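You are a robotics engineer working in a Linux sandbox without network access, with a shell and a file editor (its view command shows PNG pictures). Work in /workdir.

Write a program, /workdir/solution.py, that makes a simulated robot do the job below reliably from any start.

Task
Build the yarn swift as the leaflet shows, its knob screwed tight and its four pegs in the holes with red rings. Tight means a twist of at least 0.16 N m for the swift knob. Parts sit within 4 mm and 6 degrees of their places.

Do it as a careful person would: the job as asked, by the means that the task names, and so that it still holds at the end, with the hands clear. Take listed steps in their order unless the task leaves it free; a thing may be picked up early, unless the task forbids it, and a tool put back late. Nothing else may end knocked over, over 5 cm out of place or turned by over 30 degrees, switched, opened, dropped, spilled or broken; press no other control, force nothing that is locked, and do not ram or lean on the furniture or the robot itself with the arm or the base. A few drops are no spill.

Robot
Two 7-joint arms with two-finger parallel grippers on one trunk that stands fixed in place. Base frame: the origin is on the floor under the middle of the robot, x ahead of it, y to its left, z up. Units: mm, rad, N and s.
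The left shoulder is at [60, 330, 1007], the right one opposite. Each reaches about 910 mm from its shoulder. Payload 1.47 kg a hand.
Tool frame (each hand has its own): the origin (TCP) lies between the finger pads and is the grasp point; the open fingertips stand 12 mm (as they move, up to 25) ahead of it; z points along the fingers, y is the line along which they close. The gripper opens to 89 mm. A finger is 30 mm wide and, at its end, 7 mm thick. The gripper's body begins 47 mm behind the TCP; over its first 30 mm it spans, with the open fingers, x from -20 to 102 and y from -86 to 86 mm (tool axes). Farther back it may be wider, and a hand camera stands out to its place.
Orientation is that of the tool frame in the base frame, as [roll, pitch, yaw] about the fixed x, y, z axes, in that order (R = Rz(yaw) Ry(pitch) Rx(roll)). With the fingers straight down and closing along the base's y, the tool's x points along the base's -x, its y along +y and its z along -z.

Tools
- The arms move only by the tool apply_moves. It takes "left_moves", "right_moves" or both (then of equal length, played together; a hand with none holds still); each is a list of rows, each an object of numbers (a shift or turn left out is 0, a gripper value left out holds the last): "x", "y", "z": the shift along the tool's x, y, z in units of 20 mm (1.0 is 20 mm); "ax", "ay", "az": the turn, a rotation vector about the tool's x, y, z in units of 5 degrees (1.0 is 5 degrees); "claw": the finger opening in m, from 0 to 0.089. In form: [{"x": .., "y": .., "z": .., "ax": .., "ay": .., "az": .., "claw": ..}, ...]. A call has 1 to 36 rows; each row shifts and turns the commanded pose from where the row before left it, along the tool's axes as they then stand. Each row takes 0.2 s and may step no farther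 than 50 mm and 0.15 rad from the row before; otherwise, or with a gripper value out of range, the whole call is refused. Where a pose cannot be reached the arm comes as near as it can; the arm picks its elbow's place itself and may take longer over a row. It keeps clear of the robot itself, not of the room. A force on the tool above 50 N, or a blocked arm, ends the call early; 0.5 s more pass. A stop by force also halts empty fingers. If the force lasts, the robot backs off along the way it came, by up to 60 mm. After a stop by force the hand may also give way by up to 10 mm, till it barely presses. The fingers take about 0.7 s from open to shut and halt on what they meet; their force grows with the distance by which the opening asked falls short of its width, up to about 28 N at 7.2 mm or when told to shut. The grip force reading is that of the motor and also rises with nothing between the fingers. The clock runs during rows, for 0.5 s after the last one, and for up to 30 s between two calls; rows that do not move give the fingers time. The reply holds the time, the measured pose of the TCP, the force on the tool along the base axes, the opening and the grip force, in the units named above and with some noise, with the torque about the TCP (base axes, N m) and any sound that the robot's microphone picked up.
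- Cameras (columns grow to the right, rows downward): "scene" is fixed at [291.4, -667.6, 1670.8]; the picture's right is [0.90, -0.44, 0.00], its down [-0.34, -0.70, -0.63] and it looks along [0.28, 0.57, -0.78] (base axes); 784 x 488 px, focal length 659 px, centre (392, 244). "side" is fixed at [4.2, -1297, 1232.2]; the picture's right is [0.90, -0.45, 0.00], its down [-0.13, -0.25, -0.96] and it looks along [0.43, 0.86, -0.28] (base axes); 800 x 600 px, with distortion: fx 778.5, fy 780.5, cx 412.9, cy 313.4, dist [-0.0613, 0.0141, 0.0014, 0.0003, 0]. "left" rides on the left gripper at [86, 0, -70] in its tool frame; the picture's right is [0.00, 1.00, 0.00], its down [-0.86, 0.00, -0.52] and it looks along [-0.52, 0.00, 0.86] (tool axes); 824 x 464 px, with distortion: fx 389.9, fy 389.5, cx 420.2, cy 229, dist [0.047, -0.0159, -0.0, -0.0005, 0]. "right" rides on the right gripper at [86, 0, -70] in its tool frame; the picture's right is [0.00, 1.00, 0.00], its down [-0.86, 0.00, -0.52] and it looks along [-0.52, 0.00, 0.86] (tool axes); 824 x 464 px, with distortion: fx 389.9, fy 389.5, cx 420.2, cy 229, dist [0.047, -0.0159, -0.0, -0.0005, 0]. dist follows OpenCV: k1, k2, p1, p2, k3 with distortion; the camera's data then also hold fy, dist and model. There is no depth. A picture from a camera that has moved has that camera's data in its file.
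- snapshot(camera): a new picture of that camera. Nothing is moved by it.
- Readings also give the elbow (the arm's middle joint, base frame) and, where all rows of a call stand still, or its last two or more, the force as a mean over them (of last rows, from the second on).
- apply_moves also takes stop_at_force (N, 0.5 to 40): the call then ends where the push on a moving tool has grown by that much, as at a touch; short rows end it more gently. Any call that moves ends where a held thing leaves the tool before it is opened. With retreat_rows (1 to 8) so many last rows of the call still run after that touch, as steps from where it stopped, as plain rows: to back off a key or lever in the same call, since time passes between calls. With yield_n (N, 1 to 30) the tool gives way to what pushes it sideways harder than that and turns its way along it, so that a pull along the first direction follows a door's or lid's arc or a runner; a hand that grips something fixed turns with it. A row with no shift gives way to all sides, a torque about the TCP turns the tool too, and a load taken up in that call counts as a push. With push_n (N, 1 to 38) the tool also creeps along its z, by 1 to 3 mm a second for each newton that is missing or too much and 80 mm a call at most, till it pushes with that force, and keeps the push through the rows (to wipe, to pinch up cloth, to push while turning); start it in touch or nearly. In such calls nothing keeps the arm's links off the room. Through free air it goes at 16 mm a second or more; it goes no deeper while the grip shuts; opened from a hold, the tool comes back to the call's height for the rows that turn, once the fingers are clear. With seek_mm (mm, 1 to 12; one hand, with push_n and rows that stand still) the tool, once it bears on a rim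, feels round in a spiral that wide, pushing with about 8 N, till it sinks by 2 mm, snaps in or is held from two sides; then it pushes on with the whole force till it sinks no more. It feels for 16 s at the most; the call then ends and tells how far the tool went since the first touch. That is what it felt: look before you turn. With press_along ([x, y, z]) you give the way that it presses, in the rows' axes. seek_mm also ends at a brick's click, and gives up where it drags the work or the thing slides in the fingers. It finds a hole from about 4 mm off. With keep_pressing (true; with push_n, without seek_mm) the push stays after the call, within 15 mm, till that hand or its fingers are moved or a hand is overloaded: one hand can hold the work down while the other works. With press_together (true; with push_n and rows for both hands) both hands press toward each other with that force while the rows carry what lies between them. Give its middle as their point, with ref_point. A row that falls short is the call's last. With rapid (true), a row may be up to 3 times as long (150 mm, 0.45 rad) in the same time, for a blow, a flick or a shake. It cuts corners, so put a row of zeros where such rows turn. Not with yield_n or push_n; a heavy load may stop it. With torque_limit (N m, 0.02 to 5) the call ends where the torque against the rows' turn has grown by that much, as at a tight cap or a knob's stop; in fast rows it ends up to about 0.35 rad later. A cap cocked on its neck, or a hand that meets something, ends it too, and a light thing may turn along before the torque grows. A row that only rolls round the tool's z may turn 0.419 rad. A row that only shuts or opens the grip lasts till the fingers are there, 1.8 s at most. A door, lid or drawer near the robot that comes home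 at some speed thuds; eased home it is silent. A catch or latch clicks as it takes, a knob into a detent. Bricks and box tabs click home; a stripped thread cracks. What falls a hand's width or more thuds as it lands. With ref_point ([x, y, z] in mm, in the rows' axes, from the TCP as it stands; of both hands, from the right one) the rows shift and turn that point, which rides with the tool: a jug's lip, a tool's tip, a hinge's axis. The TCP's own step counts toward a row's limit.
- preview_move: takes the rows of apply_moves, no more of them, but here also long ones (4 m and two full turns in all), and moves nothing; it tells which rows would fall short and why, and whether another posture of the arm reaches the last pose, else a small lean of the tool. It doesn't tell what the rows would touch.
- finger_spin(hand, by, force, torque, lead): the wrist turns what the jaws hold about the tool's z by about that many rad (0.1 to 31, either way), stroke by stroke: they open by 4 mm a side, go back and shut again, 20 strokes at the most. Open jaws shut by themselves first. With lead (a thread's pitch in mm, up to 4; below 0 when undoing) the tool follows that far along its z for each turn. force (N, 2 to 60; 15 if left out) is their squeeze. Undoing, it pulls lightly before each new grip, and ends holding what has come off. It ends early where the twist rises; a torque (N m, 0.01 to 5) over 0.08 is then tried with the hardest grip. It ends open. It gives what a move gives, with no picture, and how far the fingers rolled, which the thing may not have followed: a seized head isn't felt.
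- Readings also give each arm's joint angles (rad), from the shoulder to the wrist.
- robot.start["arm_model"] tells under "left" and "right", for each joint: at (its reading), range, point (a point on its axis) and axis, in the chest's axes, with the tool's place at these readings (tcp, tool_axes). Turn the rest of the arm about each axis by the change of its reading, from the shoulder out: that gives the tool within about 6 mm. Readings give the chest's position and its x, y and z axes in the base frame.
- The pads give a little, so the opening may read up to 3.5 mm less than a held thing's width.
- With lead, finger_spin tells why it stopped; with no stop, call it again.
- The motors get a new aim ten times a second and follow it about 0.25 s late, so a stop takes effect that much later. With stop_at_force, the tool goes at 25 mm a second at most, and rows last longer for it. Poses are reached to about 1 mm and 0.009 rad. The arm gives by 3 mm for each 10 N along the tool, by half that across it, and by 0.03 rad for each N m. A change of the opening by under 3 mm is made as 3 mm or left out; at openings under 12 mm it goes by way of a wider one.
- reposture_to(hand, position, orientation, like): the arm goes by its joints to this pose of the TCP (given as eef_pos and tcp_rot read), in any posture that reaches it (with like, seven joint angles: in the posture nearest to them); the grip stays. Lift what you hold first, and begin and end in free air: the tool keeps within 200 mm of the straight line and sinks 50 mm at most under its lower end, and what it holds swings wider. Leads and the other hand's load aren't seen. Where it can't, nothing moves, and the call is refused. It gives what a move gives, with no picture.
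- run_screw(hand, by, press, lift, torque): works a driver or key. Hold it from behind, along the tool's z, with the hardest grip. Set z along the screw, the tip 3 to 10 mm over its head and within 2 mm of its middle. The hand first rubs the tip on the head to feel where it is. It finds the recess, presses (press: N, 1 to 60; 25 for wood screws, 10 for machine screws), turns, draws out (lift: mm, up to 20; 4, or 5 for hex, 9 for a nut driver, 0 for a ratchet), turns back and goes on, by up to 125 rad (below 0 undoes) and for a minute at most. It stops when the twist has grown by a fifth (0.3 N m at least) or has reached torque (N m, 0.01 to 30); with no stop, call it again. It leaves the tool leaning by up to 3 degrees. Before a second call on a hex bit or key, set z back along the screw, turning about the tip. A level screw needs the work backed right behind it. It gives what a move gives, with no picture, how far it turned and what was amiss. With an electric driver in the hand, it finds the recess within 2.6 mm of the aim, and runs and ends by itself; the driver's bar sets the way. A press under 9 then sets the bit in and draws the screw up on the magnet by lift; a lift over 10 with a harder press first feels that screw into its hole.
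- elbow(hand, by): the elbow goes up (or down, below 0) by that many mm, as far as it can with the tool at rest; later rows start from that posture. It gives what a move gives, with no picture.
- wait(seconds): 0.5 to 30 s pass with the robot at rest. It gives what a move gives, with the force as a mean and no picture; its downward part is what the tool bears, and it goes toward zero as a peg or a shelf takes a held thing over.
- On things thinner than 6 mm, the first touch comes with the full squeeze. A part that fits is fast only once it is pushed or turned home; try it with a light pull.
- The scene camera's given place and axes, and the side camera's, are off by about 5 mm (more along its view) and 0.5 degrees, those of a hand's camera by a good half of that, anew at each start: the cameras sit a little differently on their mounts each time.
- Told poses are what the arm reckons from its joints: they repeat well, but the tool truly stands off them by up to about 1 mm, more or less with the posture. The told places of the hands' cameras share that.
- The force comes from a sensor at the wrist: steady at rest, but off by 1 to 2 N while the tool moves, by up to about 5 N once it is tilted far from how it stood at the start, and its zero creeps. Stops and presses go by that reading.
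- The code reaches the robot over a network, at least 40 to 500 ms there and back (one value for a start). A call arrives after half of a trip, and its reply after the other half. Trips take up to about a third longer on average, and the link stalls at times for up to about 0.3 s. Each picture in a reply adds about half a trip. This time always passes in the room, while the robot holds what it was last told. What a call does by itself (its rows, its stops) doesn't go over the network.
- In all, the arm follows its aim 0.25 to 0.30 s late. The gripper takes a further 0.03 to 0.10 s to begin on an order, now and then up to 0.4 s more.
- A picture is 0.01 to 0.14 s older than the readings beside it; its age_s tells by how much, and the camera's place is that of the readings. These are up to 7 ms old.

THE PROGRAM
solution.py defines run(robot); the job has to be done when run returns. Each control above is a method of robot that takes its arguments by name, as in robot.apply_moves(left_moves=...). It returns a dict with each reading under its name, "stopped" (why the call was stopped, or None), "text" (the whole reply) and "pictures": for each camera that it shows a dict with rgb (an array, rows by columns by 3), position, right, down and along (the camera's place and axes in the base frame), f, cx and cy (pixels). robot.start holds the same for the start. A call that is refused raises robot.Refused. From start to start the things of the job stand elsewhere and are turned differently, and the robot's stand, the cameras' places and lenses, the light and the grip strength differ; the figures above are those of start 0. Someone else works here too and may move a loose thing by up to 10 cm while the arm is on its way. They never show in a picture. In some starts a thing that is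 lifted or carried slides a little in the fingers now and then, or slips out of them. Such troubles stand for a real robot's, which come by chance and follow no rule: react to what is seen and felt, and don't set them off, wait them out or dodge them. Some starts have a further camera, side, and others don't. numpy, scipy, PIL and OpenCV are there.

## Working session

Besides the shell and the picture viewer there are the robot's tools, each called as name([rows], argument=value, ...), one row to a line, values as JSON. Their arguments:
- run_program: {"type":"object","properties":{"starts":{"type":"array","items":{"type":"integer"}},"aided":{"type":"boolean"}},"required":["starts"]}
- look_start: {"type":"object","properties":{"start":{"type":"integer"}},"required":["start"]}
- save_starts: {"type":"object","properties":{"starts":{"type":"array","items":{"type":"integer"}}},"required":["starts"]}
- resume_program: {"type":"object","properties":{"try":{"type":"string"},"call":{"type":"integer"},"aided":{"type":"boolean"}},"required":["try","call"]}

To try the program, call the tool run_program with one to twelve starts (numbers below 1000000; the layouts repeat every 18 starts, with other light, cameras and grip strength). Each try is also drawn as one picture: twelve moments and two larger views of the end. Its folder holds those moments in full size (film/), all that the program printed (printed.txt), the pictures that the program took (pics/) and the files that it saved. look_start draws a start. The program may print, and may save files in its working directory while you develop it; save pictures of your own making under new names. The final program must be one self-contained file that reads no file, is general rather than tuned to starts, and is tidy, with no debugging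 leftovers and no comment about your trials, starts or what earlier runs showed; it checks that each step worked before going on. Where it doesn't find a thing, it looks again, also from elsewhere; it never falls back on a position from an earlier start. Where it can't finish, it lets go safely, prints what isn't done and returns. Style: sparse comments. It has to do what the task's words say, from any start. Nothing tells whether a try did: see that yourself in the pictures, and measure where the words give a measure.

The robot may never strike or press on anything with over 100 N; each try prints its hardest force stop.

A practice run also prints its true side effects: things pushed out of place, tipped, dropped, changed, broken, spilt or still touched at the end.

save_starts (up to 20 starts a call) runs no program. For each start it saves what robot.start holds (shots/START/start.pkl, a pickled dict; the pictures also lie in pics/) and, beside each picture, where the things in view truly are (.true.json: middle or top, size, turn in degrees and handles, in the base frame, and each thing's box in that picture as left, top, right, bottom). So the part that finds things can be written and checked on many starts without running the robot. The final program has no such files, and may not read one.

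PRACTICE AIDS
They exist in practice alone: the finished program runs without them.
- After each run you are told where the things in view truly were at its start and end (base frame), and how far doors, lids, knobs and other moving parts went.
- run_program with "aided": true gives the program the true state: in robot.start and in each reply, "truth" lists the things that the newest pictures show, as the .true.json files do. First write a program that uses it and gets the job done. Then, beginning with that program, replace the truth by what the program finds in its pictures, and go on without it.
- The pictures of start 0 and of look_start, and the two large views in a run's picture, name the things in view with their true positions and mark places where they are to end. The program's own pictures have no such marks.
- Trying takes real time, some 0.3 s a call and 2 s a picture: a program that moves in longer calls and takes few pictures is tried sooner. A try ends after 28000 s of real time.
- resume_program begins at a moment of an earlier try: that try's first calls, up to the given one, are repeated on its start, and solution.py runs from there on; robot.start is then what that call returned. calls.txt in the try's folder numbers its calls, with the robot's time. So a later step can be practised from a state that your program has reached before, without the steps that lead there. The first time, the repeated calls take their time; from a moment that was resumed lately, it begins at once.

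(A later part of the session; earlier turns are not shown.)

```bash
cd /workdir; ls; wc -l src/*; cat dev/build.sh; cat src/a_base.py src/b_view.py
```

```text
__pycache__
dev
old
pics
runs
shots
solution.py
src
start0
v
  104 src/a_base.py
  120 src/b_view.py
  167 src/c_fit.py
  162 src/d_search.py
  167 src/e_hand.py
  182 src/f_bench.py
  350 src/g_job.py
 1252 total
#!/bin/bash
# build.sh [tail.py] : sources + optional development tail -> solution.py
cd /workdir; for f in src/[a-z]_*.py; do cat $f; [ $f != "$(ls src/[a-z]_*.py | tail -1)" ] && printf '\n\n'; done | cat -s > solution.py
python3 - <<'PY'
import re
s=open('/workdir/solution.py').read()
s=re.sub(r'\n\n+((?:#[^\n]*\n)*(?:def|class) )',r'\n\n\n\1',s)
s=re.sub(r'(\n    [^\n]*)\n\n([A-Z#])',r'\1\n\n\n\2',s)
open('/workdir/solution.py','w').write(s)
PY
[ -n "$1" ] && cat "$@" >> solution.py; python3 -m py_compile solution.py
"""Builds the yarn swift: bearing ring, lower arm, upper arm, knob, then four pegs in the red-ringed holes."""
import collections
import copy
import itertools

import cv2
import numpy as np
from scipy import ndimage
from scipy.optimize import least_squares, linear_sum_assignment
from scipy.spatial import ConvexHull
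from scipy.spatial.transform import Rotation

# Sizes of the parts in mm. The swift's arms are called bars here, to tell them from the robot's.
BASE_R, BASE_H, SHOULDER_H, STUD_H, RING_H = 71.9, 30.0, 67.0, 76.0, 16.0
BAR_HALF, BAR_R, BAR_H, NOTCH_R, NOTCH_H = 165.0, 14.0, 20.0, 14.5, 10.0
HOLE_R, MARK_R, GREEN, RED, BLUE = 5.4, 11.5, 85.0, 117.0, 149.0
TENON_H, BLOCK_H = 14.0, 24.0
UP = np.array([0.0, 0.0, 1.0])


class Trouble(Exception):
    """A step went wrong; it may be tried again."""


def way(angle):
    angle = np.radians(angle)
    return np.stack([np.cos(angle), np.sin(angle), np.zeros_like(angle)], -1)


def bearing(v):
    return np.degrees(np.arctan2(v[..., 1], v[..., 0]))


def wrap(angle, period=360.0):
    return (angle + period / 2) % period - period / 2


def apart(a, b):
    return np.hypot(a[..., 0] - b[..., 0], a[..., 1] - b[..., 1])


def unit(v):
    return v / np.linalg.norm(v, axis=-1, keepdims=True)


def at(p, z):
    return np.array([p[0], p[1], z], float)


def ramp(x, low, high):
    return np.clip((x - low) / (high - low), 0, 1)


def facing(heading, tilt=0.0, lean=0.0):
    """Tool axes: fingers down and the camera on the side of heading; tilt swings the fingers that way, lean to the left."""
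    return Rotation.from_euler('ZYX', np.stack(np.broadcast_arrays(heading, -tilt, 180 + lean), -1), degrees=True).as_matrix()


def raised(poses, by):
    return poses + np.r_[0, 0, by, 0, 0, 0]


def fingertips(opening):
    """How far the fingertips stand ahead of the TCP."""
    return np.sqrt(55 ** 2 - (opening / 2 - 9) ** 2) - 30


class Frame:
    """A place and three axes."""

    def __init__(self, origin, axes=None):
        self.origin = np.array(origin, float)
        self.axes = np.eye(3) if axes is None else axes

    @classmethod
    def level(cls, origin, yaw=0.0):
        return cls(origin, Rotation.from_euler('z', yaw, degrees=True).as_matrix())

    @classmethod
    def posed(cls, pose):
        return cls(pose[:3], facing(*pose[3:]))

    def out(self, points):
        return self.origin + np.asarray(points, float) @ self.axes.T

    def into(self, points):
        return (points - self.origin) @ self.axes

    def carry(self, frame):
        return Frame(self.out(frame.origin), self.axes @ frame.axes)

    def lifted(self, by):
        return Frame(self.out(UP * by), self.axes)

    def relative(self, frame):
        return Frame(self.into(frame.origin), self.axes.T @ frame.axes)

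    @property
    def inverse(self):
        return self.relative(Frame(np.zeros(3)))

    @property
    def yaw(self):
        return bearing(self.axes[:, 0])
class Camera:
    """What is learnt about a hand's camera: how it sits on its mount, and how the table's colour looks to it."""

    def __init__(self):
        self.mount = np.zeros(6)
        self.table = None


class View:
    """A hand's picture as warmth, greenness and lightness, each relative to the table."""

    def __init__(self, picture, camera):
        self.camera = camera
        self.told = np.array(picture['position'], float), np.array([picture[k] for k in ('right', 'down', 'along')], float)
        self.lens = np.array([[picture['f'], 0, picture['cx']], [0, picture.get('fy', picture['f']), picture['cy']], [0, 0, 1.0]])
        self.dist = np.array(picture.get('dist', [0] * 5), float)
        self.set_mount(camera.mount)
        r, g, b = cv2.split(np.log(cv2.GaussianBlur(np.asarray(picture['rgb'], np.float32), (0, 0), 0.7) + 6))
        colour = np.dstack([r - b, g - (r + b) / 2, (r + g + b) / 3])
        self.clear = np.ones(r.shape, np.float32)
        self.warm, self.green, self.light = cv2.split(colour - self.table_colour(colour))

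    def set_mount(self, mount):
        place, axes = self.told
        self.place = place + mount[:3] @ axes
        self.axes = Rotation.from_rotvec(mount[3:], degrees=True).as_matrix() @ axes

    def table_colour(self, colour):
        """The table is the greenest large area; its colour is followed from picture to picture."""
        px = cv2.blur(colour, (7, 7))[::4, ::4].reshape(-1, 3)
        if self.camera.table is None:
            self.camera.table = np.median(px[px[:, 1] > np.percentile(px[:, 1], 70)], 0)
        for _ in range(3):
            off = px - self.camera.table
            green = px[(np.abs(off[:, 0]) < 0.15) & (off[:, 1] > -0.022) & (off[:, 1] < 0.045)]
            if len(green) > 1500:
                self.camera.table = np.median(green, 0)
        return self.camera.table

    def behind(self, bodies):
        """The same view with these convex bodies masked out."""
        view = copy.copy(self)
        view.clear = self.clear.copy()
        for body in bodies:
            ahead = body[(body - self.place) @ self.axes[2] > 15]
            if len(ahead):
                cv2.fillConvexPoly(view.clear, cv2.convexHull(self.project(ahead).round().astype(np.int32)), 0.0)
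        return view

    def unmasked(self):
        view = copy.copy(self)
        view.clear = np.ones_like(self.clear)
        return view

    def project(self, points):
        p = (points - self.place) @ self.axes.T
        x, y = (np.clip(p[..., k] / np.maximum(p[..., 2], 1e-3), -9, 9) for k in (0, 1))
        k1, k2, p1, p2, k3 = self.dist
        r2 = np.minimum(x * x + y * y, 2.0)
        k = 1 + r2 * (k1 + r2 * (k2 + r2 * k3))
        u = x * k + 2 * p1 * x * y + p2 * (r2 + 2 * x * x)
        v = y * k + 2 * p2 * x * y + p1 * (r2 + 2 * y * y)
        return np.stack([u, v], -1) * np.diag(self.lens)[:2] + self.lens[:2, 2]

    def rays(self, pixels):
        flat = cv2.undistortPoints(np.array(pixels, float).reshape(-1, 1, 2), self.lens, self.dist)[:, 0]
        return unit(np.c_[flat, np.ones(len(flat))] @ self.axes)

    def on_level(self, rays, z):
        return self.place + rays * (z - self.place[2]) / rays[..., 2:]

    def grain(self, points):
        """The size of a pixel at these points."""
        return np.linalg.norm(points - self.place, axis=-1) / self.lens[0, 0]

    def sample(self, points, *images):
        """Each image at these points, and last whether the point is in clear view."""
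        uv = self.project(points).astype(np.float32)
        grid = uv.reshape(-1, uv.shape[-2], 2)
        return [cv2.remap(image, grid, None, cv2.INTER_LINEAR).reshape(uv.shape[:-1]) for image in (*images, self.clear)]

    def edges(self, image, points, outward, reach):
        """Rays to where the image falls most steeply going outward near each point; which have such a fall; which are in view."""
        pixel = self.grain(points)[:, None]
        extent = reach / np.median(pixel) + 2
        steps = np.arange(-extent, extent + 0.1, 0.5)
        values, clear = self.sample(points[:, None] + (steps * pixel)[..., None] * outward[:, None], image)
        fall = -7 * ndimage.gaussian_filter1d(values, 1.5, axis=1, order=1, mode='nearest')
        fall[ndimage.minimum_filter1d(clear, 9, axis=1) < 0.99] = 0
        rows, k = np.arange(len(points)), 3 + np.argmax(fall[:, 3:-3], 1)
        before, peak, after = fall[rows, k - 1], fall[rows, k], fall[rows, k + 1]
        good = (peak > 0.2) & (peak >= before) & (peak >= after) & (before * after > 0)
        shift = steps[k] + (before - after) / np.minimum(before - 2 * peak + after, -1e-9) / 4
        return unit(points + np.where(good, shift, 0)[:, None] * pixel * outward - self.place), good, clear.min(1) > 0.99

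    def mix(self, warm, green, light):
        return warm * self.warm + green * self.green + light * self.light

    def walnut(self):
        return ramp(self.warm, 0.14, 0.28) * ramp(0.1 * self.warm - self.green, 0.11, 0.15)

    def beech(self):
        return ramp(self.warm, 0.3, 0.42) * ramp(0.1 * self.warm - self.green, 0.15, 0.11)

    def grey(self):
        return ramp(np.abs(self.warm - 0.03), 0.25, 0.15) * ramp(-self.green, 0.04, 0.08) * ramp(-self.green, 0.22, 0.17)

    def white(self):
        return self.grey() * ramp(self.light, -0.05, 0.2)

    def black(self):
        return self.grey() * ramp(self.light, 0.1, -0.1)

    def thing(self):
        return np.max([self.walnut(), self.beech(), self.grey()], 0)

    def bare(self):
        return ramp(np.abs(self.warm), 0.25, 0.15) * ramp(np.abs(self.green - 0.01), 0.075, 0.045)
```

```bash
cd /workdir; cat src/c_fit.py src/d_search.py
```

```text
# Mixes of warmth, greenness and lightness in which a material stands out from what lies round it.
WALNUT, BEECH, WHITE, BLACK, SHADE = (0.7, -3, -0.3), (1, -1, 0.4), (-1, -3, 1), (-1, -3, -1), (0, 0, -1)
PAINT = {GREEN: (-0.6, 2, 0), RED: (0, -2, 0), BLUE: (-0.7, 0, 0)}
# How freely a fit may shift (mm) and turn (degrees) a part, along and about its own axes.
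FIXED = 1e-3
STANDING = (20, 20, FIXED, FIXED, FIXED, FIXED)
LYING = (20, 20, 1, FIXED, FIXED, 10)
NUDGED = (2, 2, 2, FIXED, FIXED, FIXED)
SEATED = (0.5, 0.5, 5, 2, 2, 1)
FREE = (20, 20, 20, 15, 10, 10)


def lathe(*profile):
    """Points on a round body, from its radii and heights."""
    return np.vstack([radius * way(np.arange(0, 360, 10.0)) + UP * z for radius, z in profile])


def block(start, end, low, high):
    return np.array(list(itertools.product(np.linspace(start, end, 9), (-BAR_R, BAR_R), (low, high))))


# An outline is a colour, points, and at each point the outward and the tangent direction.
def rim(colour, radius, z, x=0.0, count=24):
    spokes = way(np.arange(count) * 360 / count)
    return colour, [x, 0, z] + radius * spokes, spokes, np.cross(UP, spokes)


def silhouette(colour, bodies, eye, count):
    """The outline of these convex bodies together, as seen from the eye."""
    edges, cones = [], []
    for body in bodies:
        hull = ConvexHull(np.vstack([eye, body]))
        touching = (hull.simplices == 0).any(1)
        edges.append(hull.points[np.sort(hull.simplices[touching])[:, 1:]])
        cones.append(hull.equations[touching])
    start, end = np.vstack(edges).transpose(1, 0, 2)
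    spans = np.linalg.norm(np.cross(unit(start - eye), unit(end - eye)), axis=1)
    share, k = np.modf(np.interp(np.linspace(0, spans.sum(), 2 * count + 1)[1::2], np.r_[0, np.cumsum(spans)], np.arange(len(spans) + 1)))
    k = k.astype(int)
    points, outward = start[k] + share[:, None] * (end - start)[k], np.vstack(cones)[k, :3]
    free = np.all([((points + outward) @ cone[:, :3].T + cone[:, 3]).max(1) > 0.5 for cone in cones], 0)
    return colour, points[free], outward[free], unit(end - start)[k[free]]


class Kind:
    """A sort of part: its convex bodies, the circles on its upper and under side, and how high it sits on the swift."""

    def __init__(self, name, colour, material, bodies, marks=(), undermarks=(), seat=0.0):
        self.name, self.colour, self.material, self.seat = name, colour, material, seat
        self.bodies, self.marks, self.undermarks, self.points = bodies, marks, undermarks, np.vstack(bodies)
        self.length, self.width, self.height = np.ptp(self.points, axis=0)
        self.long = self.length > 2 * self.width
        self.upright, self.turns = self, np.arange(0.0, 360, 180 if self.long else 10)

    def shape(self, eye):
        def rise(mark):
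            return unit(eye - mark[1].mean(0))[2]
        marks = [mark for mark in self.marks if rise(mark) > 0.3] + [mark for mark in self.undermarks if rise(mark) < -0.3]
        return [silhouette(self.colour, self.bodies, eye, 20 + 60 * len(self.bodies)), *marks]


class Fallen(Kind):
    """A part that is turned over. Lay is the upright part's frame in this one's."""

    def __init__(self, kind, roll, pitch):
        axes = Rotation.from_euler('xy', [roll, pitch], degrees=True).as_matrix()
        points = kind.points @ axes.T
        self.lay = Frame(-at((points.min(0) + points.max(0)) / 2, points[:, 2].min()), axes)
        super().__init__(kind.name, kind.colour, kind.material, [self.lay.out(body) for body in kind.bodies])
        self.upright, self.turns = kind, np.zeros(1)

    def shape(self, eye):
        return [(colour, self.lay.out(points), outward @ self.lay.axes.T, tangent @ self.lay.axes.T)
                for colour, points, outward, tangent in self.upright.shape(self.lay.into(eye))]


class Part:
    def __init__(self, kind, frame):
        self.kind, self.frame = kind, frame

    @property
    def middle(self):
        return self.frame.out(UP * self.kind.height / 2)

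    def bodies(self, grow=0.0):
        return [self.frame.out(body + grow * np.sign(np.round(body - body.mean(0), 3))) for body in self.kind.bodies]

    def on(self, frame):
        return Part(self.kind, frame.carry(self.frame))

    def contains(self, point):
        half = np.array([self.kind.length, self.kind.width, self.kind.height]) / 2
        return np.all(np.abs((point - self.middle) @ self.frame.axes) < half - 2)


def bar(name, low, high):
    bodies = [block(-BAR_HALF, -NOTCH_R, 0, BAR_H), block(-NOTCH_R, NOTCH_R, low, high), block(NOTCH_R, BAR_HALF, 0, BAR_H)]
    paint = [rim(PAINT[r], MARK_R, BAR_H, side * r) for r in PAINT for side in (-1, 1)]
    return Kind(name, BEECH, View.beech, bodies, [rim(SHADE, HOLE_R, high), *paint], [rim(SHADE, HOLE_R, low)], BASE_H + RING_H)


BASE = Kind('base', WALNUT, None, [lathe((71.3, 3), (BASE_R, 16.5), (50, BASE_H)), lathe((5, BASE_H), (5, SHOULDER_H), (3, STUD_H))])
RING = Kind('bearing ring', WHITE, View.white, [lathe((20.5, 0), (21, 0.5), (21, 15.5), (20.5, RING_H))],
            *([rim(SHADE, 5.3, z), rim(WHITE, 20.8, z, count=48)] for z in (RING_H, 0.0)), BASE_H)
LOWER, UPPER = bar('lower arm', 0, NOTCH_H), bar('upper arm', NOTCH_H, BAR_H)
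KNOB = Kind('knob', BLACK, View.black, [lathe((9, 0), (15, 5), (15, 18))], [rim(SHADE, 3, 18.0)], [rim(SHADE, 3, 0.0)], SHOULDER_H)
PEG = Kind('peg', WALNUT, View.walnut, [lathe((4.3, 0), (5, 1), (5, TENON_H)), lathe((8, TENON_H), (8, 50), (8, 86), (6, 90)),
                                        lathe((6, 90), (9.5, 97), (9.5, 101), (5, 106))], seat=LOWER.seat + BAR_H - TENON_H)
STEPS = (RING, LOWER, UPPER, KNOB, PEG, PEG, PEG, PEG)
LAYS = {kind: [kind, Fallen(kind, 90, 0), Fallen(kind, 180, 0)] for kind in (LOWER, UPPER)} | {PEG: [Fallen(PEG, 0, 90)]}


def fit(views, shape, frame, slack, reach):
    """Moves a frame till the outlines lie on edges in the views. Also gives how many points were met, and how many were in view."""
    stiffness = np.diag(1 / np.r_[slack[:3], np.radians(slack[3:])] ** 2)
    moved, met, visible = np.zeros(6), 0, 0
    for span in (reach, reach / 2, 1.0, 1.0):
        rows, visible = [], 0
        for view in views:
            for colour, points, outward, tangent in shape(frame.into(view.place)):
                world = frame.out(points)
                if len(points) and view.sample(world)[0].any():
                    rays, good, clear = view.edges(view.mix(*colour), world, outward @ frame.axes.T, span)
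                    normals = unit(np.cross(rays, tangent @ frame.axes.T))
                    rows.append(np.c_[points, normals, normals @ view.place, 0.1 + 0.4 * view.grain(world)][good])
                    visible += np.sum(clear | good)
        rows = np.vstack(rows + [np.zeros((0, 8))])
        if len(rows) < 8:
            return frame, 0, visible
        points, normals, level, grain = rows[:, :3], rows[:, 3:6], rows[:, 6], rows[:, 7]
        for tolerance in np.geomspace(span + 0.1, 0.1, 6):
            miss = np.sum(frame.out(points) * normals, 1) - level
            weight = 1 / (grain ** 2 + (miss * grain / (grain + tolerance)) ** 2)
            slope = np.c_[normals @ frame.axes, np.cross(points, normals @ frame.axes)]
            step = -np.linalg.solve(slope.T * weight @ slope + stiffness, slope.T * weight @ miss + stiffness @ moved)
            moved += step
            frame = frame.carry(Frame(step[:3], Rotation.from_rotvec(step[3:]).as_matrix()))
        met = np.sum(np.abs(miss) < 2 * grain)
    return frame, met, visible


def agreement(views, shape, frame):
    """For each view, how many points of the outlines lie on edges, and how many are in view."""
    return np.transpose([fit([view], shape, frame, NUDGED, 2)[1:] for view in views])


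def matches(views, guesses, slack=None, reach=8.0, least=0.5):
    """The parts near these guesses of which some view shows at least this share, the best first."""
    found = []
    for guess in guesses:
        kind = guess.kind
        frame = fit(views, kind.shape, guess.frame, slack or (STANDING if len(kind.turns) > 2 else LYING), reach)[0]
        met, visible = agreement(views, kind.shape, frame)
        if np.max(met / (visible + 15)) > least:
            found.append((met.sum() - 0.3 * visible.sum(), Part(kind, frame)))
    return [part for _, part in sorted(found, key=lambda match: -match[0])]


def locate(views, kind, guesses, slack=None, reach=8.0, least=0.5):
    """The frame of the best match, if there is one."""
    return next((part.frame for part in matches(views, [Part(kind, guess) for guess in guesses], slack, reach, least)), None)


def stands_at(view, kind, frame):
    """Whether the part is just here. A bar that is shifted along itself differs only in its marks."""
    met, visible = agreement([view], lambda eye: kind.shape(eye)[1:], frame)
    return met[0] > 0.35 * visible[0] - 5 and locate([view], kind, [frame], NUDGED, 3, 0.3) is not None
def blobs(mask):
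    """Middle and radius, in pixels, of each roundish patch."""
    found = []
    for outline in cv2.findContours(mask.astype(np.uint8), cv2.RETR_EXTERNAL, cv2.CHAIN_APPROX_NONE)[0]:
        hull = cv2.convexHull(outline)
        if len(hull) > 5:
            middle, axes, _ = cv2.fitEllipse(hull)
            if min(axes) > max(7, 0.45 * max(axes)) and cv2.contourArea(hull) > 0.65 * axes[0] * axes[1]:
                found.append((np.array(middle), max(axes) / 2))
    return found


def bar_ends(view):
    """Where the green, red and blue ring of each bar end in view lie; their spacing tells how far off they are."""
    seen = view.clear > 0
    greens = blobs(seen & (view.mix(*PAINT[GREEN]) > 0.2))
    blues = blobs(seen & (view.warm < -0.2) & (view.green < -0.06) & (view.light > -0.7))
    ends = []
    for (red, size), (green, a), (blue, b) in itertools.product(blobs(seen & (view.green < -0.25)), greens, blues):
        gap = np.linalg.norm(blue - green)
        if 2.5 < gap / size < 7 and np.linalg.norm((green + blue) / 2 - red) < 0.12 * gap and max(a, b, size) < 1.6 * min(a, b, size):
            rays = view.rays([green, red, blue])
            if rays[:, 2].max() < -0.4:
                slopes = rays / -rays[:, 2:]
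                ends.append(view.place + slopes * (BLUE - GREEN) / apart(slopes[0], slopes[2]))
    return ends


def spot_bars(views, z):
    """The bars that lie level with their undersides at this height, the most often seen first."""
    top, groups = z + BAR_H, []
    for view in views:
        for end in bar_ends(view):
            if abs(end[1, 2] - top) < 0.07 * (view.place[2] - top):
                green, red, blue = view.on_level(end - view.place, top)
                axis = unit(blue - green)
                same = [g for g in groups if apart(g[0][0] - RED * g[0][1], red - RED * axis) < 20 and abs(g[0][1] @ axis) > 0.97]
                if not same:
                    groups.append([])
                (same or groups)[-1].append((red, axis))
    bars = []
    for group in sorted(groups, key=len, reverse=True):
        reds, axes = map(np.array, zip(*group))
        ahead = axes @ axes[0] > 0
        red = np.median(reds[ahead], 0)
        axis = unit(np.median(axes, 0) if ahead.all() else red - np.median(reds[~ahead], 0))
        bars.append(Frame.level(at(red - RED * axis, z), bearing(axis)))
    return bars


def circle_ray(view, colour, radius, centre, reach, least):
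    """The ray to the middle of a level circle that is expected about here, if enough of it is seen."""
    frame, met, _ = fit([view], lambda eye: [rim(colour, radius, 0.0, count=40)], Frame(centre), STANDING, reach)
    return unit(frame.origin - view.place) if met > 40 * least else None


def calibrate(views, bars):
    """Sets the cameras' mounts so that all views agree on the bars' rings. Gives the height at which the bars lie."""
    cameras = list(dict.fromkeys(view.camera for view in views))
    seen = []
    for view, (k, bar) in itertools.product(views, enumerate(bars)):
        rays = {x: circle_ray(view, PAINT[abs(x)], MARK_R, bar.out([x, 0, BAR_H]), 6, 0.75) for r in PAINT for x in (r, -r)}
        along = [x for x in rays if rays[x] is not None]
        if len(along) > 1:
            seen.append((view, k, np.array(along)[:, None], np.array([rays[x] for x in along]) @ view.axes.T))
    if not seen:
        raise Trouble('the coloured rings are not seen')
    n = 6 * len(cameras)

    def misses(q):
        mounts, poses = q[:n].reshape(-1, 6), q[n + 1:].reshape(-1, 3)
        out = [(mounts / [6, 6, 6, 1, 1, 1]).ravel()]
        for view, k, along, rays in seen:
            view.set_mount(mounts[cameras.index(view.camera)])
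            points = at(poses[k], q[n] + BAR_H) + along * way(poses[k, 2])
            out.append(np.cross(points - view.place, rays @ view.axes).ravel())
        return np.concatenate(out)
    q = np.concatenate([*(c.mount for c in cameras), bars[0].origin[2:], *([*b.origin[:2], b.yaw] for b in bars)])
    for scale in (3.0, 0.6):
        q = least_squares(misses, q, loss='cauchy', f_scale=scale, max_nfev=25).x
    for camera, mount in zip(cameras, q[:n].reshape(-1, 6)):
        camera.mount = mount
    for view in views:
        view.set_mount(view.camera.mount)
    return q[n]


class Grid:
    """A square raster on the table."""

    def __init__(self, low, high, step):
        self.low, self.step = np.array(low[:2], float), step
        x, y = (np.arange(low[k], high[k], step, dtype=np.float32) for k in (0, 1))
        self.points = np.dstack([*np.meshgrid(x, y, indexing='ij'), np.zeros((len(x), len(y)), np.float32)])

    def cells(self, points):
        return np.clip(np.round((points[..., :2] - self.low) / self.step), 0, np.array(self.points.shape[:2]) - 1).astype(np.int32)

    def read(self, values, points):
        return values[tuple(np.moveaxis(self.cells(points), -1, 0))]

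    def cover(self, body):
        mask = np.zeros(self.points.shape[:2], np.uint8)
        return cv2.fillConvexPoly(mask, cv2.convexHull(self.cells(body)[:, ::-1].copy()), 1) > 0

    def widen(self, values, radius):
        size = 2 * round(radius / self.step) + 1
        return cv2.dilate(values.astype(np.float32), cv2.getStructuringElement(cv2.MORPH_ELLIPSE, (size, size)))

    def mean(self, values, radius, hollow=0.0):
        """Mean over a disc or an annulus round each cell."""
        n = int(radius / self.step)
        r = np.hypot(*np.mgrid[-n:n + 1, -n:n + 1]) * self.step
        kernel = ((r <= radius) & (r >= hollow)).astype(np.float32)
        return cv2.filter2D(values.astype(np.float32), -1, kernel / kernel.sum())

    def consensus(self, views, colours, heights):
        """For each colour, how much of it the views see above each cell at these heights; last, how many views see there."""
        total = 0
        for view in views:
            images = [colour(view) * view.clear for colour in colours]
            seen = np.mean([view.sample(self.points + UP * z, *images) for z in heights], 0)
            total = total + seen * ramp(-unit(self.points + UP * heights[0] - view.place)[..., 2], 0.45, 0.7)
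        return [*(total[:-1] / np.maximum(total[-1], 0.3)), total[-1]]

    def stretch(self, views, kind, z):
        """The middle and direction of the stretch that is most like this long part in colour and size, by a random search."""
        layers = [self.consensus(views, (kind.material,), [z + height]) for height in np.arange(0, 120, 2 * self.step)]
        volume = ndimage.gaussian_filter(np.array([share * ramp(count, 0.5, 2) for share, count in layers]), (0.5, 1, 1))
        along, aside, beyond = np.linspace(-0.47, 0.47, 16) * kind.length, kind.width / 2 + 14, kind.length / 2 + 14
        probes = np.array([(x, y) for y in (0, -aside, aside) for x in along] + [(-beyond, 0), (beyond, 0)])
        weights = np.r_[np.full(16, 1 / 16), np.full(32, -0.7 / 32), -0.15, -0.15]
        random, seeds = np.random.default_rng(0), np.argwhere(volume > 0.7 * volume.max())
        if not len(seeds):
            return None
        layer, i, j = random.choice(seeds, 12000).T
        tries = np.c_[self.points[i, j] + np.outer(z + 2 * self.step * layer, UP), random.uniform([0, -20], [180, 20], (len(i), 2))]
        for spread in (16, 10, 6, 4, 2, 0):
            points = tries[:, None, :3] + probes @ facing(tries[:, 3], tries[:, 4]).transpose(0, 2, 1)[:, :2]
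            where = [(points[..., 2] - z) / (2 * self.step), *np.moveaxis(points[..., :2] - self.low, -1, 0) / self.step]
            best = tries[np.argsort(-ndimage.map_coordinates(volume, where, order=1) @ weights)[:100]]
            tries = np.repeat(best, 30, 0) + random.normal(0, spread, (3000, 5)) * [1, 1, 0.5, *[100 / kind.length] * 2]
        return best[0]

    def peaks(self, score, least, spacing):
        top = (score > least) & (score == ndimage.maximum_filter(score, int(2 * spacing / self.step)))
        found = []
        for point in self.points[top][np.argsort(-score[top])].astype(float):
            if all(apart(point, other) > spacing for other in found):
                found.append(point)
        return found

    def discs(self, views, colour, radius, z):
        share, bare, count = self.consensus(views, (colour, View.bare), [z])
        around = self.mean(share + 0.3 * (1 - bare) * (count > 0.3), radius + 16, radius + 8)
        return self.peaks(self.mean(share, radius - 2, 0.4 * radius) - around, 0.35, radius)

    def rods(self, views, colour, heights):
        share, count = self.consensus(views, (colour,), heights)
        return self.peaks((self.mean(share, 5) - self.mean(share, 26, 18)) * (count > 1.2), 0.4, 22)
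```

```bash
cd /workdir; cat src/e_hand.py src/f_bench.py
```

```text
def finger_bodies(opening):
    """Boxes round the fingers and their links, in the tool frame."""
    boxes = ((2, -30, 12), (-22, -60, 20), (-46, -66, 42))
    return [np.array(list(itertools.product((-18, 18), side * (opening / 2 + np.array([-2, thick])), fingertips(opening) + np.array([front, back]))))
            for side in (-1, 1) for front, back, thick in boxes]


def hand_points(opening):
    """Points on the underside of the fingers, the camera and the wrist, in the tool frame."""
    profile = ((0, fingertips(opening)), (7, fingertips(opening)), (14, 0), (27, -20), (41, -34))
    fingers = [(x, side * (opening / 2 + y), z) for x in (-15, 0, 15) for side in (-1, 1) for y, z in profile]
    body = list(itertools.product(np.linspace(-20, 102, 8), np.linspace(-45, 45, 6), [-47]))
    return np.vstack([fingers, body, 60 * way(np.arange(0, 360, 20.0)) - 90 * UP])


def nearest_on(course, point):
    """The frame on this course that lies nearest to the point."""
    options = []
    for a, b in zip(course, course[1:]):
        line = b.origin - a.origin
        share = np.clip((point - a.origin) @ line / max(line @ line, 1e-9), 0, 1)
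        turn = Rotation.from_matrix(a.axes.T @ b.axes).as_rotvec()
        options.append(Frame(a.origin + share * line, a.axes @ Rotation.from_rotvec(share * turn).as_matrix()))
    return min(options, key=lambda frame: np.linalg.norm(frame.origin - point))


class Hand:
    """One arm. A pose is x, y, z of the TCP, then heading, tilt and lean in degrees. A held part's frame is given in the tool frame."""

    def __init__(self, robot, side):
        self.robot, self.side, self.sign = robot, side, 1 if side == 'left' else -1
        self.reply, self.camera, self.held = robot.start, Camera(), None
        self.shoulder = robot.start['chest position'] + np.array([60, 330 * self.sign, 0]) @ np.array(robot.start['chest axes'])
        self.aim = self.tool

    def read(self, name):
        return np.array(self.reply[f'{self.side}_{name}'], float)

    @property
    def tool(self):
        return Frame(self.read('eef_pos'), Rotation.from_euler('xyz', self.read('tcp_rot')).as_matrix())

    @property
    def opening(self):
        return float(self.read('opening'))

    @property
    def force(self):
        return self.read('mean force' if self.side + '_mean force' in self.reply else 'contact_force')

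    @property
    def load(self):
        """Where the held part is."""
        return self.tool.carry(self.held.frame)

    @property
    def pose(self):
        """The aim as a pose, its heading counted the way the wrist stands now."""
        return self.pose_of(self.aim, self.sign * np.degrees(self.read('joint angles')[6]))

    @property
    def wound(self):
        """Whether the shoulder has drifted toward the ends of its joints."""
        return np.abs(self.read('joint angles')[[0, 2]]).max() > 1.9

    def pose_of(self, frame, wrist=0.0):
        """The frame, or a stack of frames, as poses."""
        axes, ahead = frame.axes, self.azimuth(frame.origin) + wrist
        tilt, lean = np.degrees([np.arcsin(axes[..., 2, 0]), np.arctan2(-axes[..., 2, 1], -axes[..., 2, 2])])
        return np.concatenate([frame.origin, np.stack([ahead + wrap(bearing(axes[..., 0]) - ahead), tilt, lean], -1)], -1)

    def azimuth(self, point):
        return bearing(point[..., :3] - self.shoulder)

    def spare(self, poses):
        """How much farther the arm could stretch at these poses."""
        fingers, line = facing(*poses.T[3:])[..., 2], poses[:, :3] - self.shoulder
        return 649 - np.hypot(np.sum(line * fingers, 1) - 247, np.linalg.norm(np.cross(line, fingers), axis=1) - 76)

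    def within_reach(self, poses):
        """The poses, drawn toward the shoulder where they lie too far out."""
        for _ in range(3):
            poses[:, :3] -= way(self.azimuth(poses)) * np.maximum(2 - self.spare(poses), 0)[:, None]
        return poses

    def send(self, frames, claw=None, **options):
        """Moves through the frames, one row each. Tells whether the move was cut short."""
        for first in range(0, len(frames), 36):
            course = [self.aim, *frames[first:first + 36]]
            rows = []
            for a, b in zip(course, course[1:]):
                step = a.relative(b)
                turn = Rotation.from_matrix(step.axes).as_rotvec(degrees=True)
                rows.append(dict(zip(('x', 'y', 'z', 'ax', 'ay', 'az'), np.r_[step.origin / 20, turn / 5].tolist())))
            if claw is not None:
                rows[0]['claw'] = claw / 1000
            self.reply = self.robot.apply_moves(**{self.side + '_moves': rows}, **options)
            if self.reply['stopped'] or 'push_n' in options or 'out of reach' in self.reply['text']:
                self.aim = nearest_on(course, self.tool.origin) if 'on the row' in self.reply['text'] else self.tool
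                return True
            self.aim = course[-1]
        return False

    def move(self, *poses, **options):
        frames, last = [], self.pose
        for pose in poses:
            change = np.asarray(pose, float) - last
            count = int(max(1, np.ceil(np.linalg.norm(change[:3]) / 40), np.ceil(np.linalg.norm(change[3:]) / 8)))
            frames += map(Frame.posed, self.within_reach(np.linspace(last, last + change, count + 1)[1:]))
            last = last + change
        return self.send(frames, **options)

    def shift(self, by, step=15.0, **options):
        """Moves straight and comes to rest."""
        count = int(max(1, np.ceil(np.linalg.norm(by) / step)))
        frames = [Frame(p, self.aim.axes) for p in np.linspace(self.aim.origin, self.aim.origin + by, count + 1)[1:]]
        return self.send(frames + frames[-1:] * 2, **options)

    def settle(self, goal, point=np.zeros(3)):
        """Goes to a frame close by, and makes up for what the readings say this point of the tool is still off."""
        pose = self.pose_of(goal)
        stopped = self.move(pose, pose, pose)
        goal = self.aim
        for _ in range(2):
            shift = goal.out(point) - self.tool.out(point)
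            turn = Rotation.from_matrix(goal.axes @ self.tool.axes.T).as_rotvec(degrees=True)
            shift, turn = shift * (np.abs(shift) > [0.6, 0.6, 1.5]), turn * (np.abs(turn) > [0.6, 0.6, 0.35])
            if stopped or not (shift.any() or turn.any()):
                break
            axes = Rotation.from_rotvec(-turn, degrees=True).as_matrix() @ goal.axes
            self.aim = Frame(goal.out(point) - shift - axes @ point, axes)
            stopped = self.move(pose, pose, pose)

    def sink(self, depth, limit, step=2.0, up=UP):
        """Goes down by this much unless something bears the tool, and tells whether it does. A stop that does not recur was noise."""
        end, stops = self.aim.origin @ up - depth, [np.inf]
        while self.shift(up * (end - self.aim.origin @ up), step, stop_at_force=limit):
            stops.append(self.tool.origin @ up)
            if stops[-1] > stops[-2] - 0.7 or 'as much as was asked' not in str(self.reply['stopped']):
                return True
        return False

    def press(self, force, **options):
        self.send([self.aim] * 3, push_n=force, press_along=(-self.aim.axes[2]).tolist(), **options)

    def spin(self, **options):
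        self.reply = self.robot.finger_spin(hand=self.side, **options)
        self.aim = self.tool

    def unwind(self):
        ahead, heading = self.sign * np.radians([self.azimuth(self.aim.origin), self.pose[3]])
        self.reply = self.robot.reposture_to(hand=self.side, position=self.aim.origin.tolist(), like=[-ahead, -0.3, 0, 2.2, 0, 1.3, heading - ahead],
                                             orientation=Rotation.from_matrix(self.aim.axes).as_euler('xyz').tolist())
        self.aim = self.tool

    def grip(self, width):
        self.send([self.aim], claw=width)

    def rest(self):
        self.reply = self.robot.wait(seconds=0.5)

    def view(self, picture):
        return View(picture, self.camera).behind(map(self.tool.out, finger_bodies(self.opening)))

    def look(self):
        self.rest()
        return self.view(self.robot.snapshot(camera=self.side)['pictures'][self.side])
GAP = 7.0
MARGINS = {0: 60, 4: 16, 8: 6, 12: 3, 18: 1.5, 28: 0.7}


def holds(kind):
    """The tool's frames on a part: high up on a standing peg, else with the fingertips just above its underside."""
    if kind is PEG:
        return [Frame(UP * (kind.height - 30), facing(0, tilt)) for tilt in (0, 10, 20, 30)]
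    fallen = kind is not kind.upright
    tilts = (0,) if fallen or kind is KNOB else (0, 10, 20)
    offsets = (-23,) if kind.upright is PEG else (-34, -48, -65, 34, 48) if kind.long else (0,)
    found = []
    for heading, tilt, offset in itertools.product((0, 180) if fallen else (0,), tilts, offsets):
        axes = facing(heading, tilt)
        pad = np.array([offset, 0, 3 - (fingertips(kind.width) - 15) * axes[2, 2] + 15 * axes[2, 0]])
        found.append(Frame(pad - 15 * axes[:, 2], axes))
    return found


class Bench:
    """What stands where on the table. The frames of built parts are given in the swift's frame."""

    def __init__(self):
        self.grid = Grid((180, -760), (1060, 600), 4.0)
        self.z = self.swift = self.clutter = None
        self.loose, self.built = [], [Part(BASE, Frame(np.zeros(3)))]

    @property
    def parts(self):
        return self.loose + [part.on(self.swift) for part in self.built]

    @property
    def next(self):
        """The kind of part that goes on next, if any."""
        return (*STEPS, None)[len(self.built) - 1]

    def count(self, kind):
        return sum(part.kind is kind for part in self.built)

    def missing(self, kind):
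        return STEPS.count(kind) - sum(part.kind.upright is kind for part in self.loose + self.built)

    def seats(self):
        """Where on the swift the next part may go."""
        kind, last = self.next, self.built[-1].frame.yaw
        if kind is not PEG:
            return [Frame.level(UP * kind.seat, yaw) for yaw in ((0, 90) if kind is LOWER else (last + 90,))]
        holes = [Frame.level(at(RED * way(angle), PEG.seat), angle) for angle in (0.0, 90.0, 180.0, 270.0)]
        return [hole for hole in holes if all(apart(hole.origin, part.frame.origin) > 20 for part in self.built)]

    def sits(self, views, kind, seat, least):
        """Whether the views show the part in its seat; the knob counts anywhere on the stud."""
        frame = self.swift.carry(seat)
        found = locate(views, kind, [frame], SEATED, 7, least)
        return found is not None and apart(found.origin, frame.origin) < 4 and abs(frame.into(found.origin)[2]) < (10 if kind is KNOB else 4.5)

    def follow_swift(self, views, arm=None):
        """Finds the swift anew: by its base, or by a bar, if possible the one that points along arm. Tells whether it was found."""
        bars = [part for part in self.built if part.kind.long]
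        kind = LOWER if bars else BASE
        arm = arm if len(bars) == 2 and arm is not None else bars[0].frame.yaw if bars else 0.0

        def guesses():
            if self.swift:
                yield from (self.swift.carry(Frame.level(UP * kind.seat, arm + 90 * k)) for k in range(max(1, len(bars))))
            if bars:
                yield from spot_bars(views, self.z + kind.seat)
            else:
                yield from (Frame(at(p, self.z)) for p in self.grid.discs(views, View.walnut, BASE_R, self.z + 25))
        for guess in guesses():
            frame = locate(views, kind, [guess])
            if frame:
                yaw = self.swift.yaw if self.swift else 0.0
                self.swift = Frame.level(at(frame.origin, self.z), yaw + (wrap(frame.yaw - yaw - arm, 180 / len(bars)) if bars else 0))
                return True
        return False

    def take_stock(self, views):
        """Finds what is on the swift, the loose parts and whatever else is in the way. Tells whether all parts are accounted for."""
        self.built, self.loose = [part for part in self.built if part.kind is not PEG], []
        if self.next is LOWER:
            for bar in spot_bars(views, self.z + LOWER.seat)[:1]:
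                self.swift = Frame.level(self.swift.origin, bar.yaw)
        self.built += [Part(self.next, seat) for seat in self.seats() if self.sits(views, self.next, seat, 0.45)]
        fine = Grid((200, -720), (900, 560), 3.0)
        self.note(views, [Part(kind, bar) for bar in spot_bars(views, self.z) for kind in (LOWER, UPPER)], FREE)
        for kind in filter(self.missing, (RING, KNOB)):
            self.note(views, [Part(kind, Frame(at(p, self.z))) for p in fine.discs(views, kind.material, kind.width / 2, self.z + 10)[:4]])
        rods = fine.rods(views, PEG.material, self.z + np.linspace(45, 105, 4))
        self.note(views, [Part(PEG, Frame(at(p, self.z + BLOCK_H - TENON_H))) for p in rods[:8]])
        for kind in filter(self.missing, LAYS):
            self.note(views, self.fallen(views, kind), FREE, 12)
        self.map_clutter(views)
        return not any(map(self.missing, STEPS))

    def note(self, views, guesses, slack=None, reach=8.0):
        """Adds the missing parts that are found near these guesses."""
        for part in matches(views, [guess for guess in guesses if self.missing(guess.kind.upright)], slack, reach):
            kind, frame = part.kind, part.frame
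            if self.missing(kind.upright) and not any(other.kind.material is kind.material and other.contains(part.middle) for other in self.parts):
                flat = Frame.level(at(frame.origin, self.z), frame.yaw)
                self.loose.append(Part(kind, flat) if np.abs(flat.out(kind.points) - frame.out(kind.points))[:, 2].max() < 4 else part)

    def fallen(self, views, kind):
        """Guesses at a long part that lies in any way."""
        known = [body for part in self.parts if part.kind.colour is kind.colour for body in part.bodies(3)]
        found = Grid((200, -720), (900, 560), 5.0).stretch([view.behind(known) for view in views], LAYS[kind][-1], self.z)
        if found is None:
            return []
        middle, heading, pitch = found[:3], found[3], found[4]
        lines = [Frame(middle, facing(heading, pitch, 180)), Frame.level(at(middle, self.z + 11), heading)]
        return [Part(lay, line.carry(Frame.level(-UP * lay.height / 2, turn)))
                for line in lines for lay in LAYS[kind] for turn in ((0,) if lay is kind else (0, 180))]

    def map_clutter(self, views):
        """Heights of the things that are no parts: low where the table is covered, tall for rods, and the leaflet's slope."""
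        views = [view.behind(body for part in self.parts for body in part.bodies(2)) for view in views]
        bare, thing, count = self.grid.consensus(views, (View.bare, View.thing), [self.z])
        covered = (bare < 0.4) & (count > 0.3)
        low = ndimage.binary_opening(covered & (thing > 0.4), np.ones((3, 3)))
        wood, count = self.grid.consensus(views, (View.beech,), self.z + np.linspace(80, 160, 5))
        depth, along, _ = np.moveaxis(self.leaflet(covered).into(self.grid.points), -1, 0)
        slope = np.clip(1.4 * (depth + 10), 0, 275) * (np.abs(along) < 230)
        self.clutter = np.maximum(low * np.where((wood > 0.5) & (count > 0.8), 200, 35), slope)

    def leaflet(self, covered):
        """The leaflet's foot: a long straight edge beyond the swift, with bare table before it."""
        window, options = Grid((-120, -240), (121, 241), self.grid.step).points, []
        beyond = (self.grid.points[..., 0] > self.swift.origin[0]) & (np.abs(self.grid.points[..., 1] - self.swift.origin[1]) < 400)
        for yaw in np.arange(-24.0, 25, 2):
            depth, along, _ = np.moveaxis(Frame.level(np.zeros(3), yaw).into(window), -1, 0)
            kernel = np.sign(depth) * (np.abs(depth) < 24) * (np.abs(along) < 210)
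            score = cv2.filter2D(covered.astype(np.float32), -1, kernel) * beyond
            options.append((score.max(), yaw, *self.grid.points.reshape(-1, 3)[score.argmax()]))
        _, yaw, *foot = max(options)
        return Frame.level(foot, yaw)

    def floor(self, *without):
        """The height of whatever is topmost in each cell."""
        top = self.z + self.clutter
        for part, placed in zip(self.loose + self.built, self.parts):
            for body in placed.bodies() if part not in without else ():
                top = np.where(self.grid.cover(body), np.maximum(top, body[:, 2].max()), top)
        return top

    def lack(self, floor, poses, points):
        """How much higher the tool must be at each pose for each of these points of it to clear the floor."""
        world = poses[:, None, :3] + points @ facing(*poses.T[3:]).transpose(0, 2, 1)
        return self.grid.read(floor, world) - world[..., 2]

    def route(self, hand, goal):
        """Poses that lead up, across and down to the goal, clear of everything."""
        start = hand.pose
        count = int(np.max(np.abs(goal - start) / [28, 28, np.inf, 7, 7, 7])) + 2
        path = np.linspace(start, goal, count)
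        points = np.vstack([hand_points(hand.opening), *(hand.held.bodies() if hand.held else ())])
        need = path[:, 2] + self.lack(self.grid.widen(self.floor(), 20) + 18, path, points).max(1)
        z = np.maximum(ndimage.maximum_filter1d(need, 3), path[:, 2])
        path[:, 2] = np.minimum(np.maximum.accumulate(z), np.maximum.accumulate(z[::-1])[::-1])
        return [path[0], *path, path[-1], goal]


class Planner:
    """Rates the ways in which a hand can hold a part at a given place."""

    def __init__(self, bench, *without):
        floor = bench.floor(*without)
        self.bench, self.floors = bench, {margin: bench.grid.widen(floor, margin) for margin in MARGINS}

    def best(self, hand, kind, frame, hold):
        """The lowest cost, and the part's frame turned to suit it. Room round the hand counts most, then reach, then an easy wrist."""
        spins = Rotation.from_rotvec(np.outer(kind.turns, UP), degrees=True).as_matrix()
        poses = hand.pose_of(Frame(frame.out(spins @ hold.origin), frame.axes @ spins @ hold.axes))
        turns, ahead = np.abs(poses[:, 3] - hand.azimuth(poses)), hold.inverse.origin[0]
        points = hand_points(kind.width + 2 * GAP)
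        hits = {margin: np.sum(self.bench.lack(floor, poses, points) > 0, 1) for margin, floor in self.floors.items()}
        cost = 4 * hits[0] + sum(weight * (hits[margin] > 0) for margin, weight in MARGINS.items())
        cost += kind.long * (abs(ahead) / 5 + 3 * (ahead < 0))
        cost += (turns / 90) ** 2 + 20 * ramp(turns, 120, 150) + np.abs(poses[:, 4]) / 8 + ramp(apart(poses, hand.shoulder), 380, 250) * 6
        cost += 3 * ramp(hand.spare(raised(poses, self.bench.z + 265 - poses[0, 2])), 15, -25)
        cost += 1000 * (hand.spare(raised(poses, 85)) < 3) + 1000 * (turns > 150)
        return cost.min(), Frame(frame.origin, frame.axes @ spins[cost.argmin()])
```

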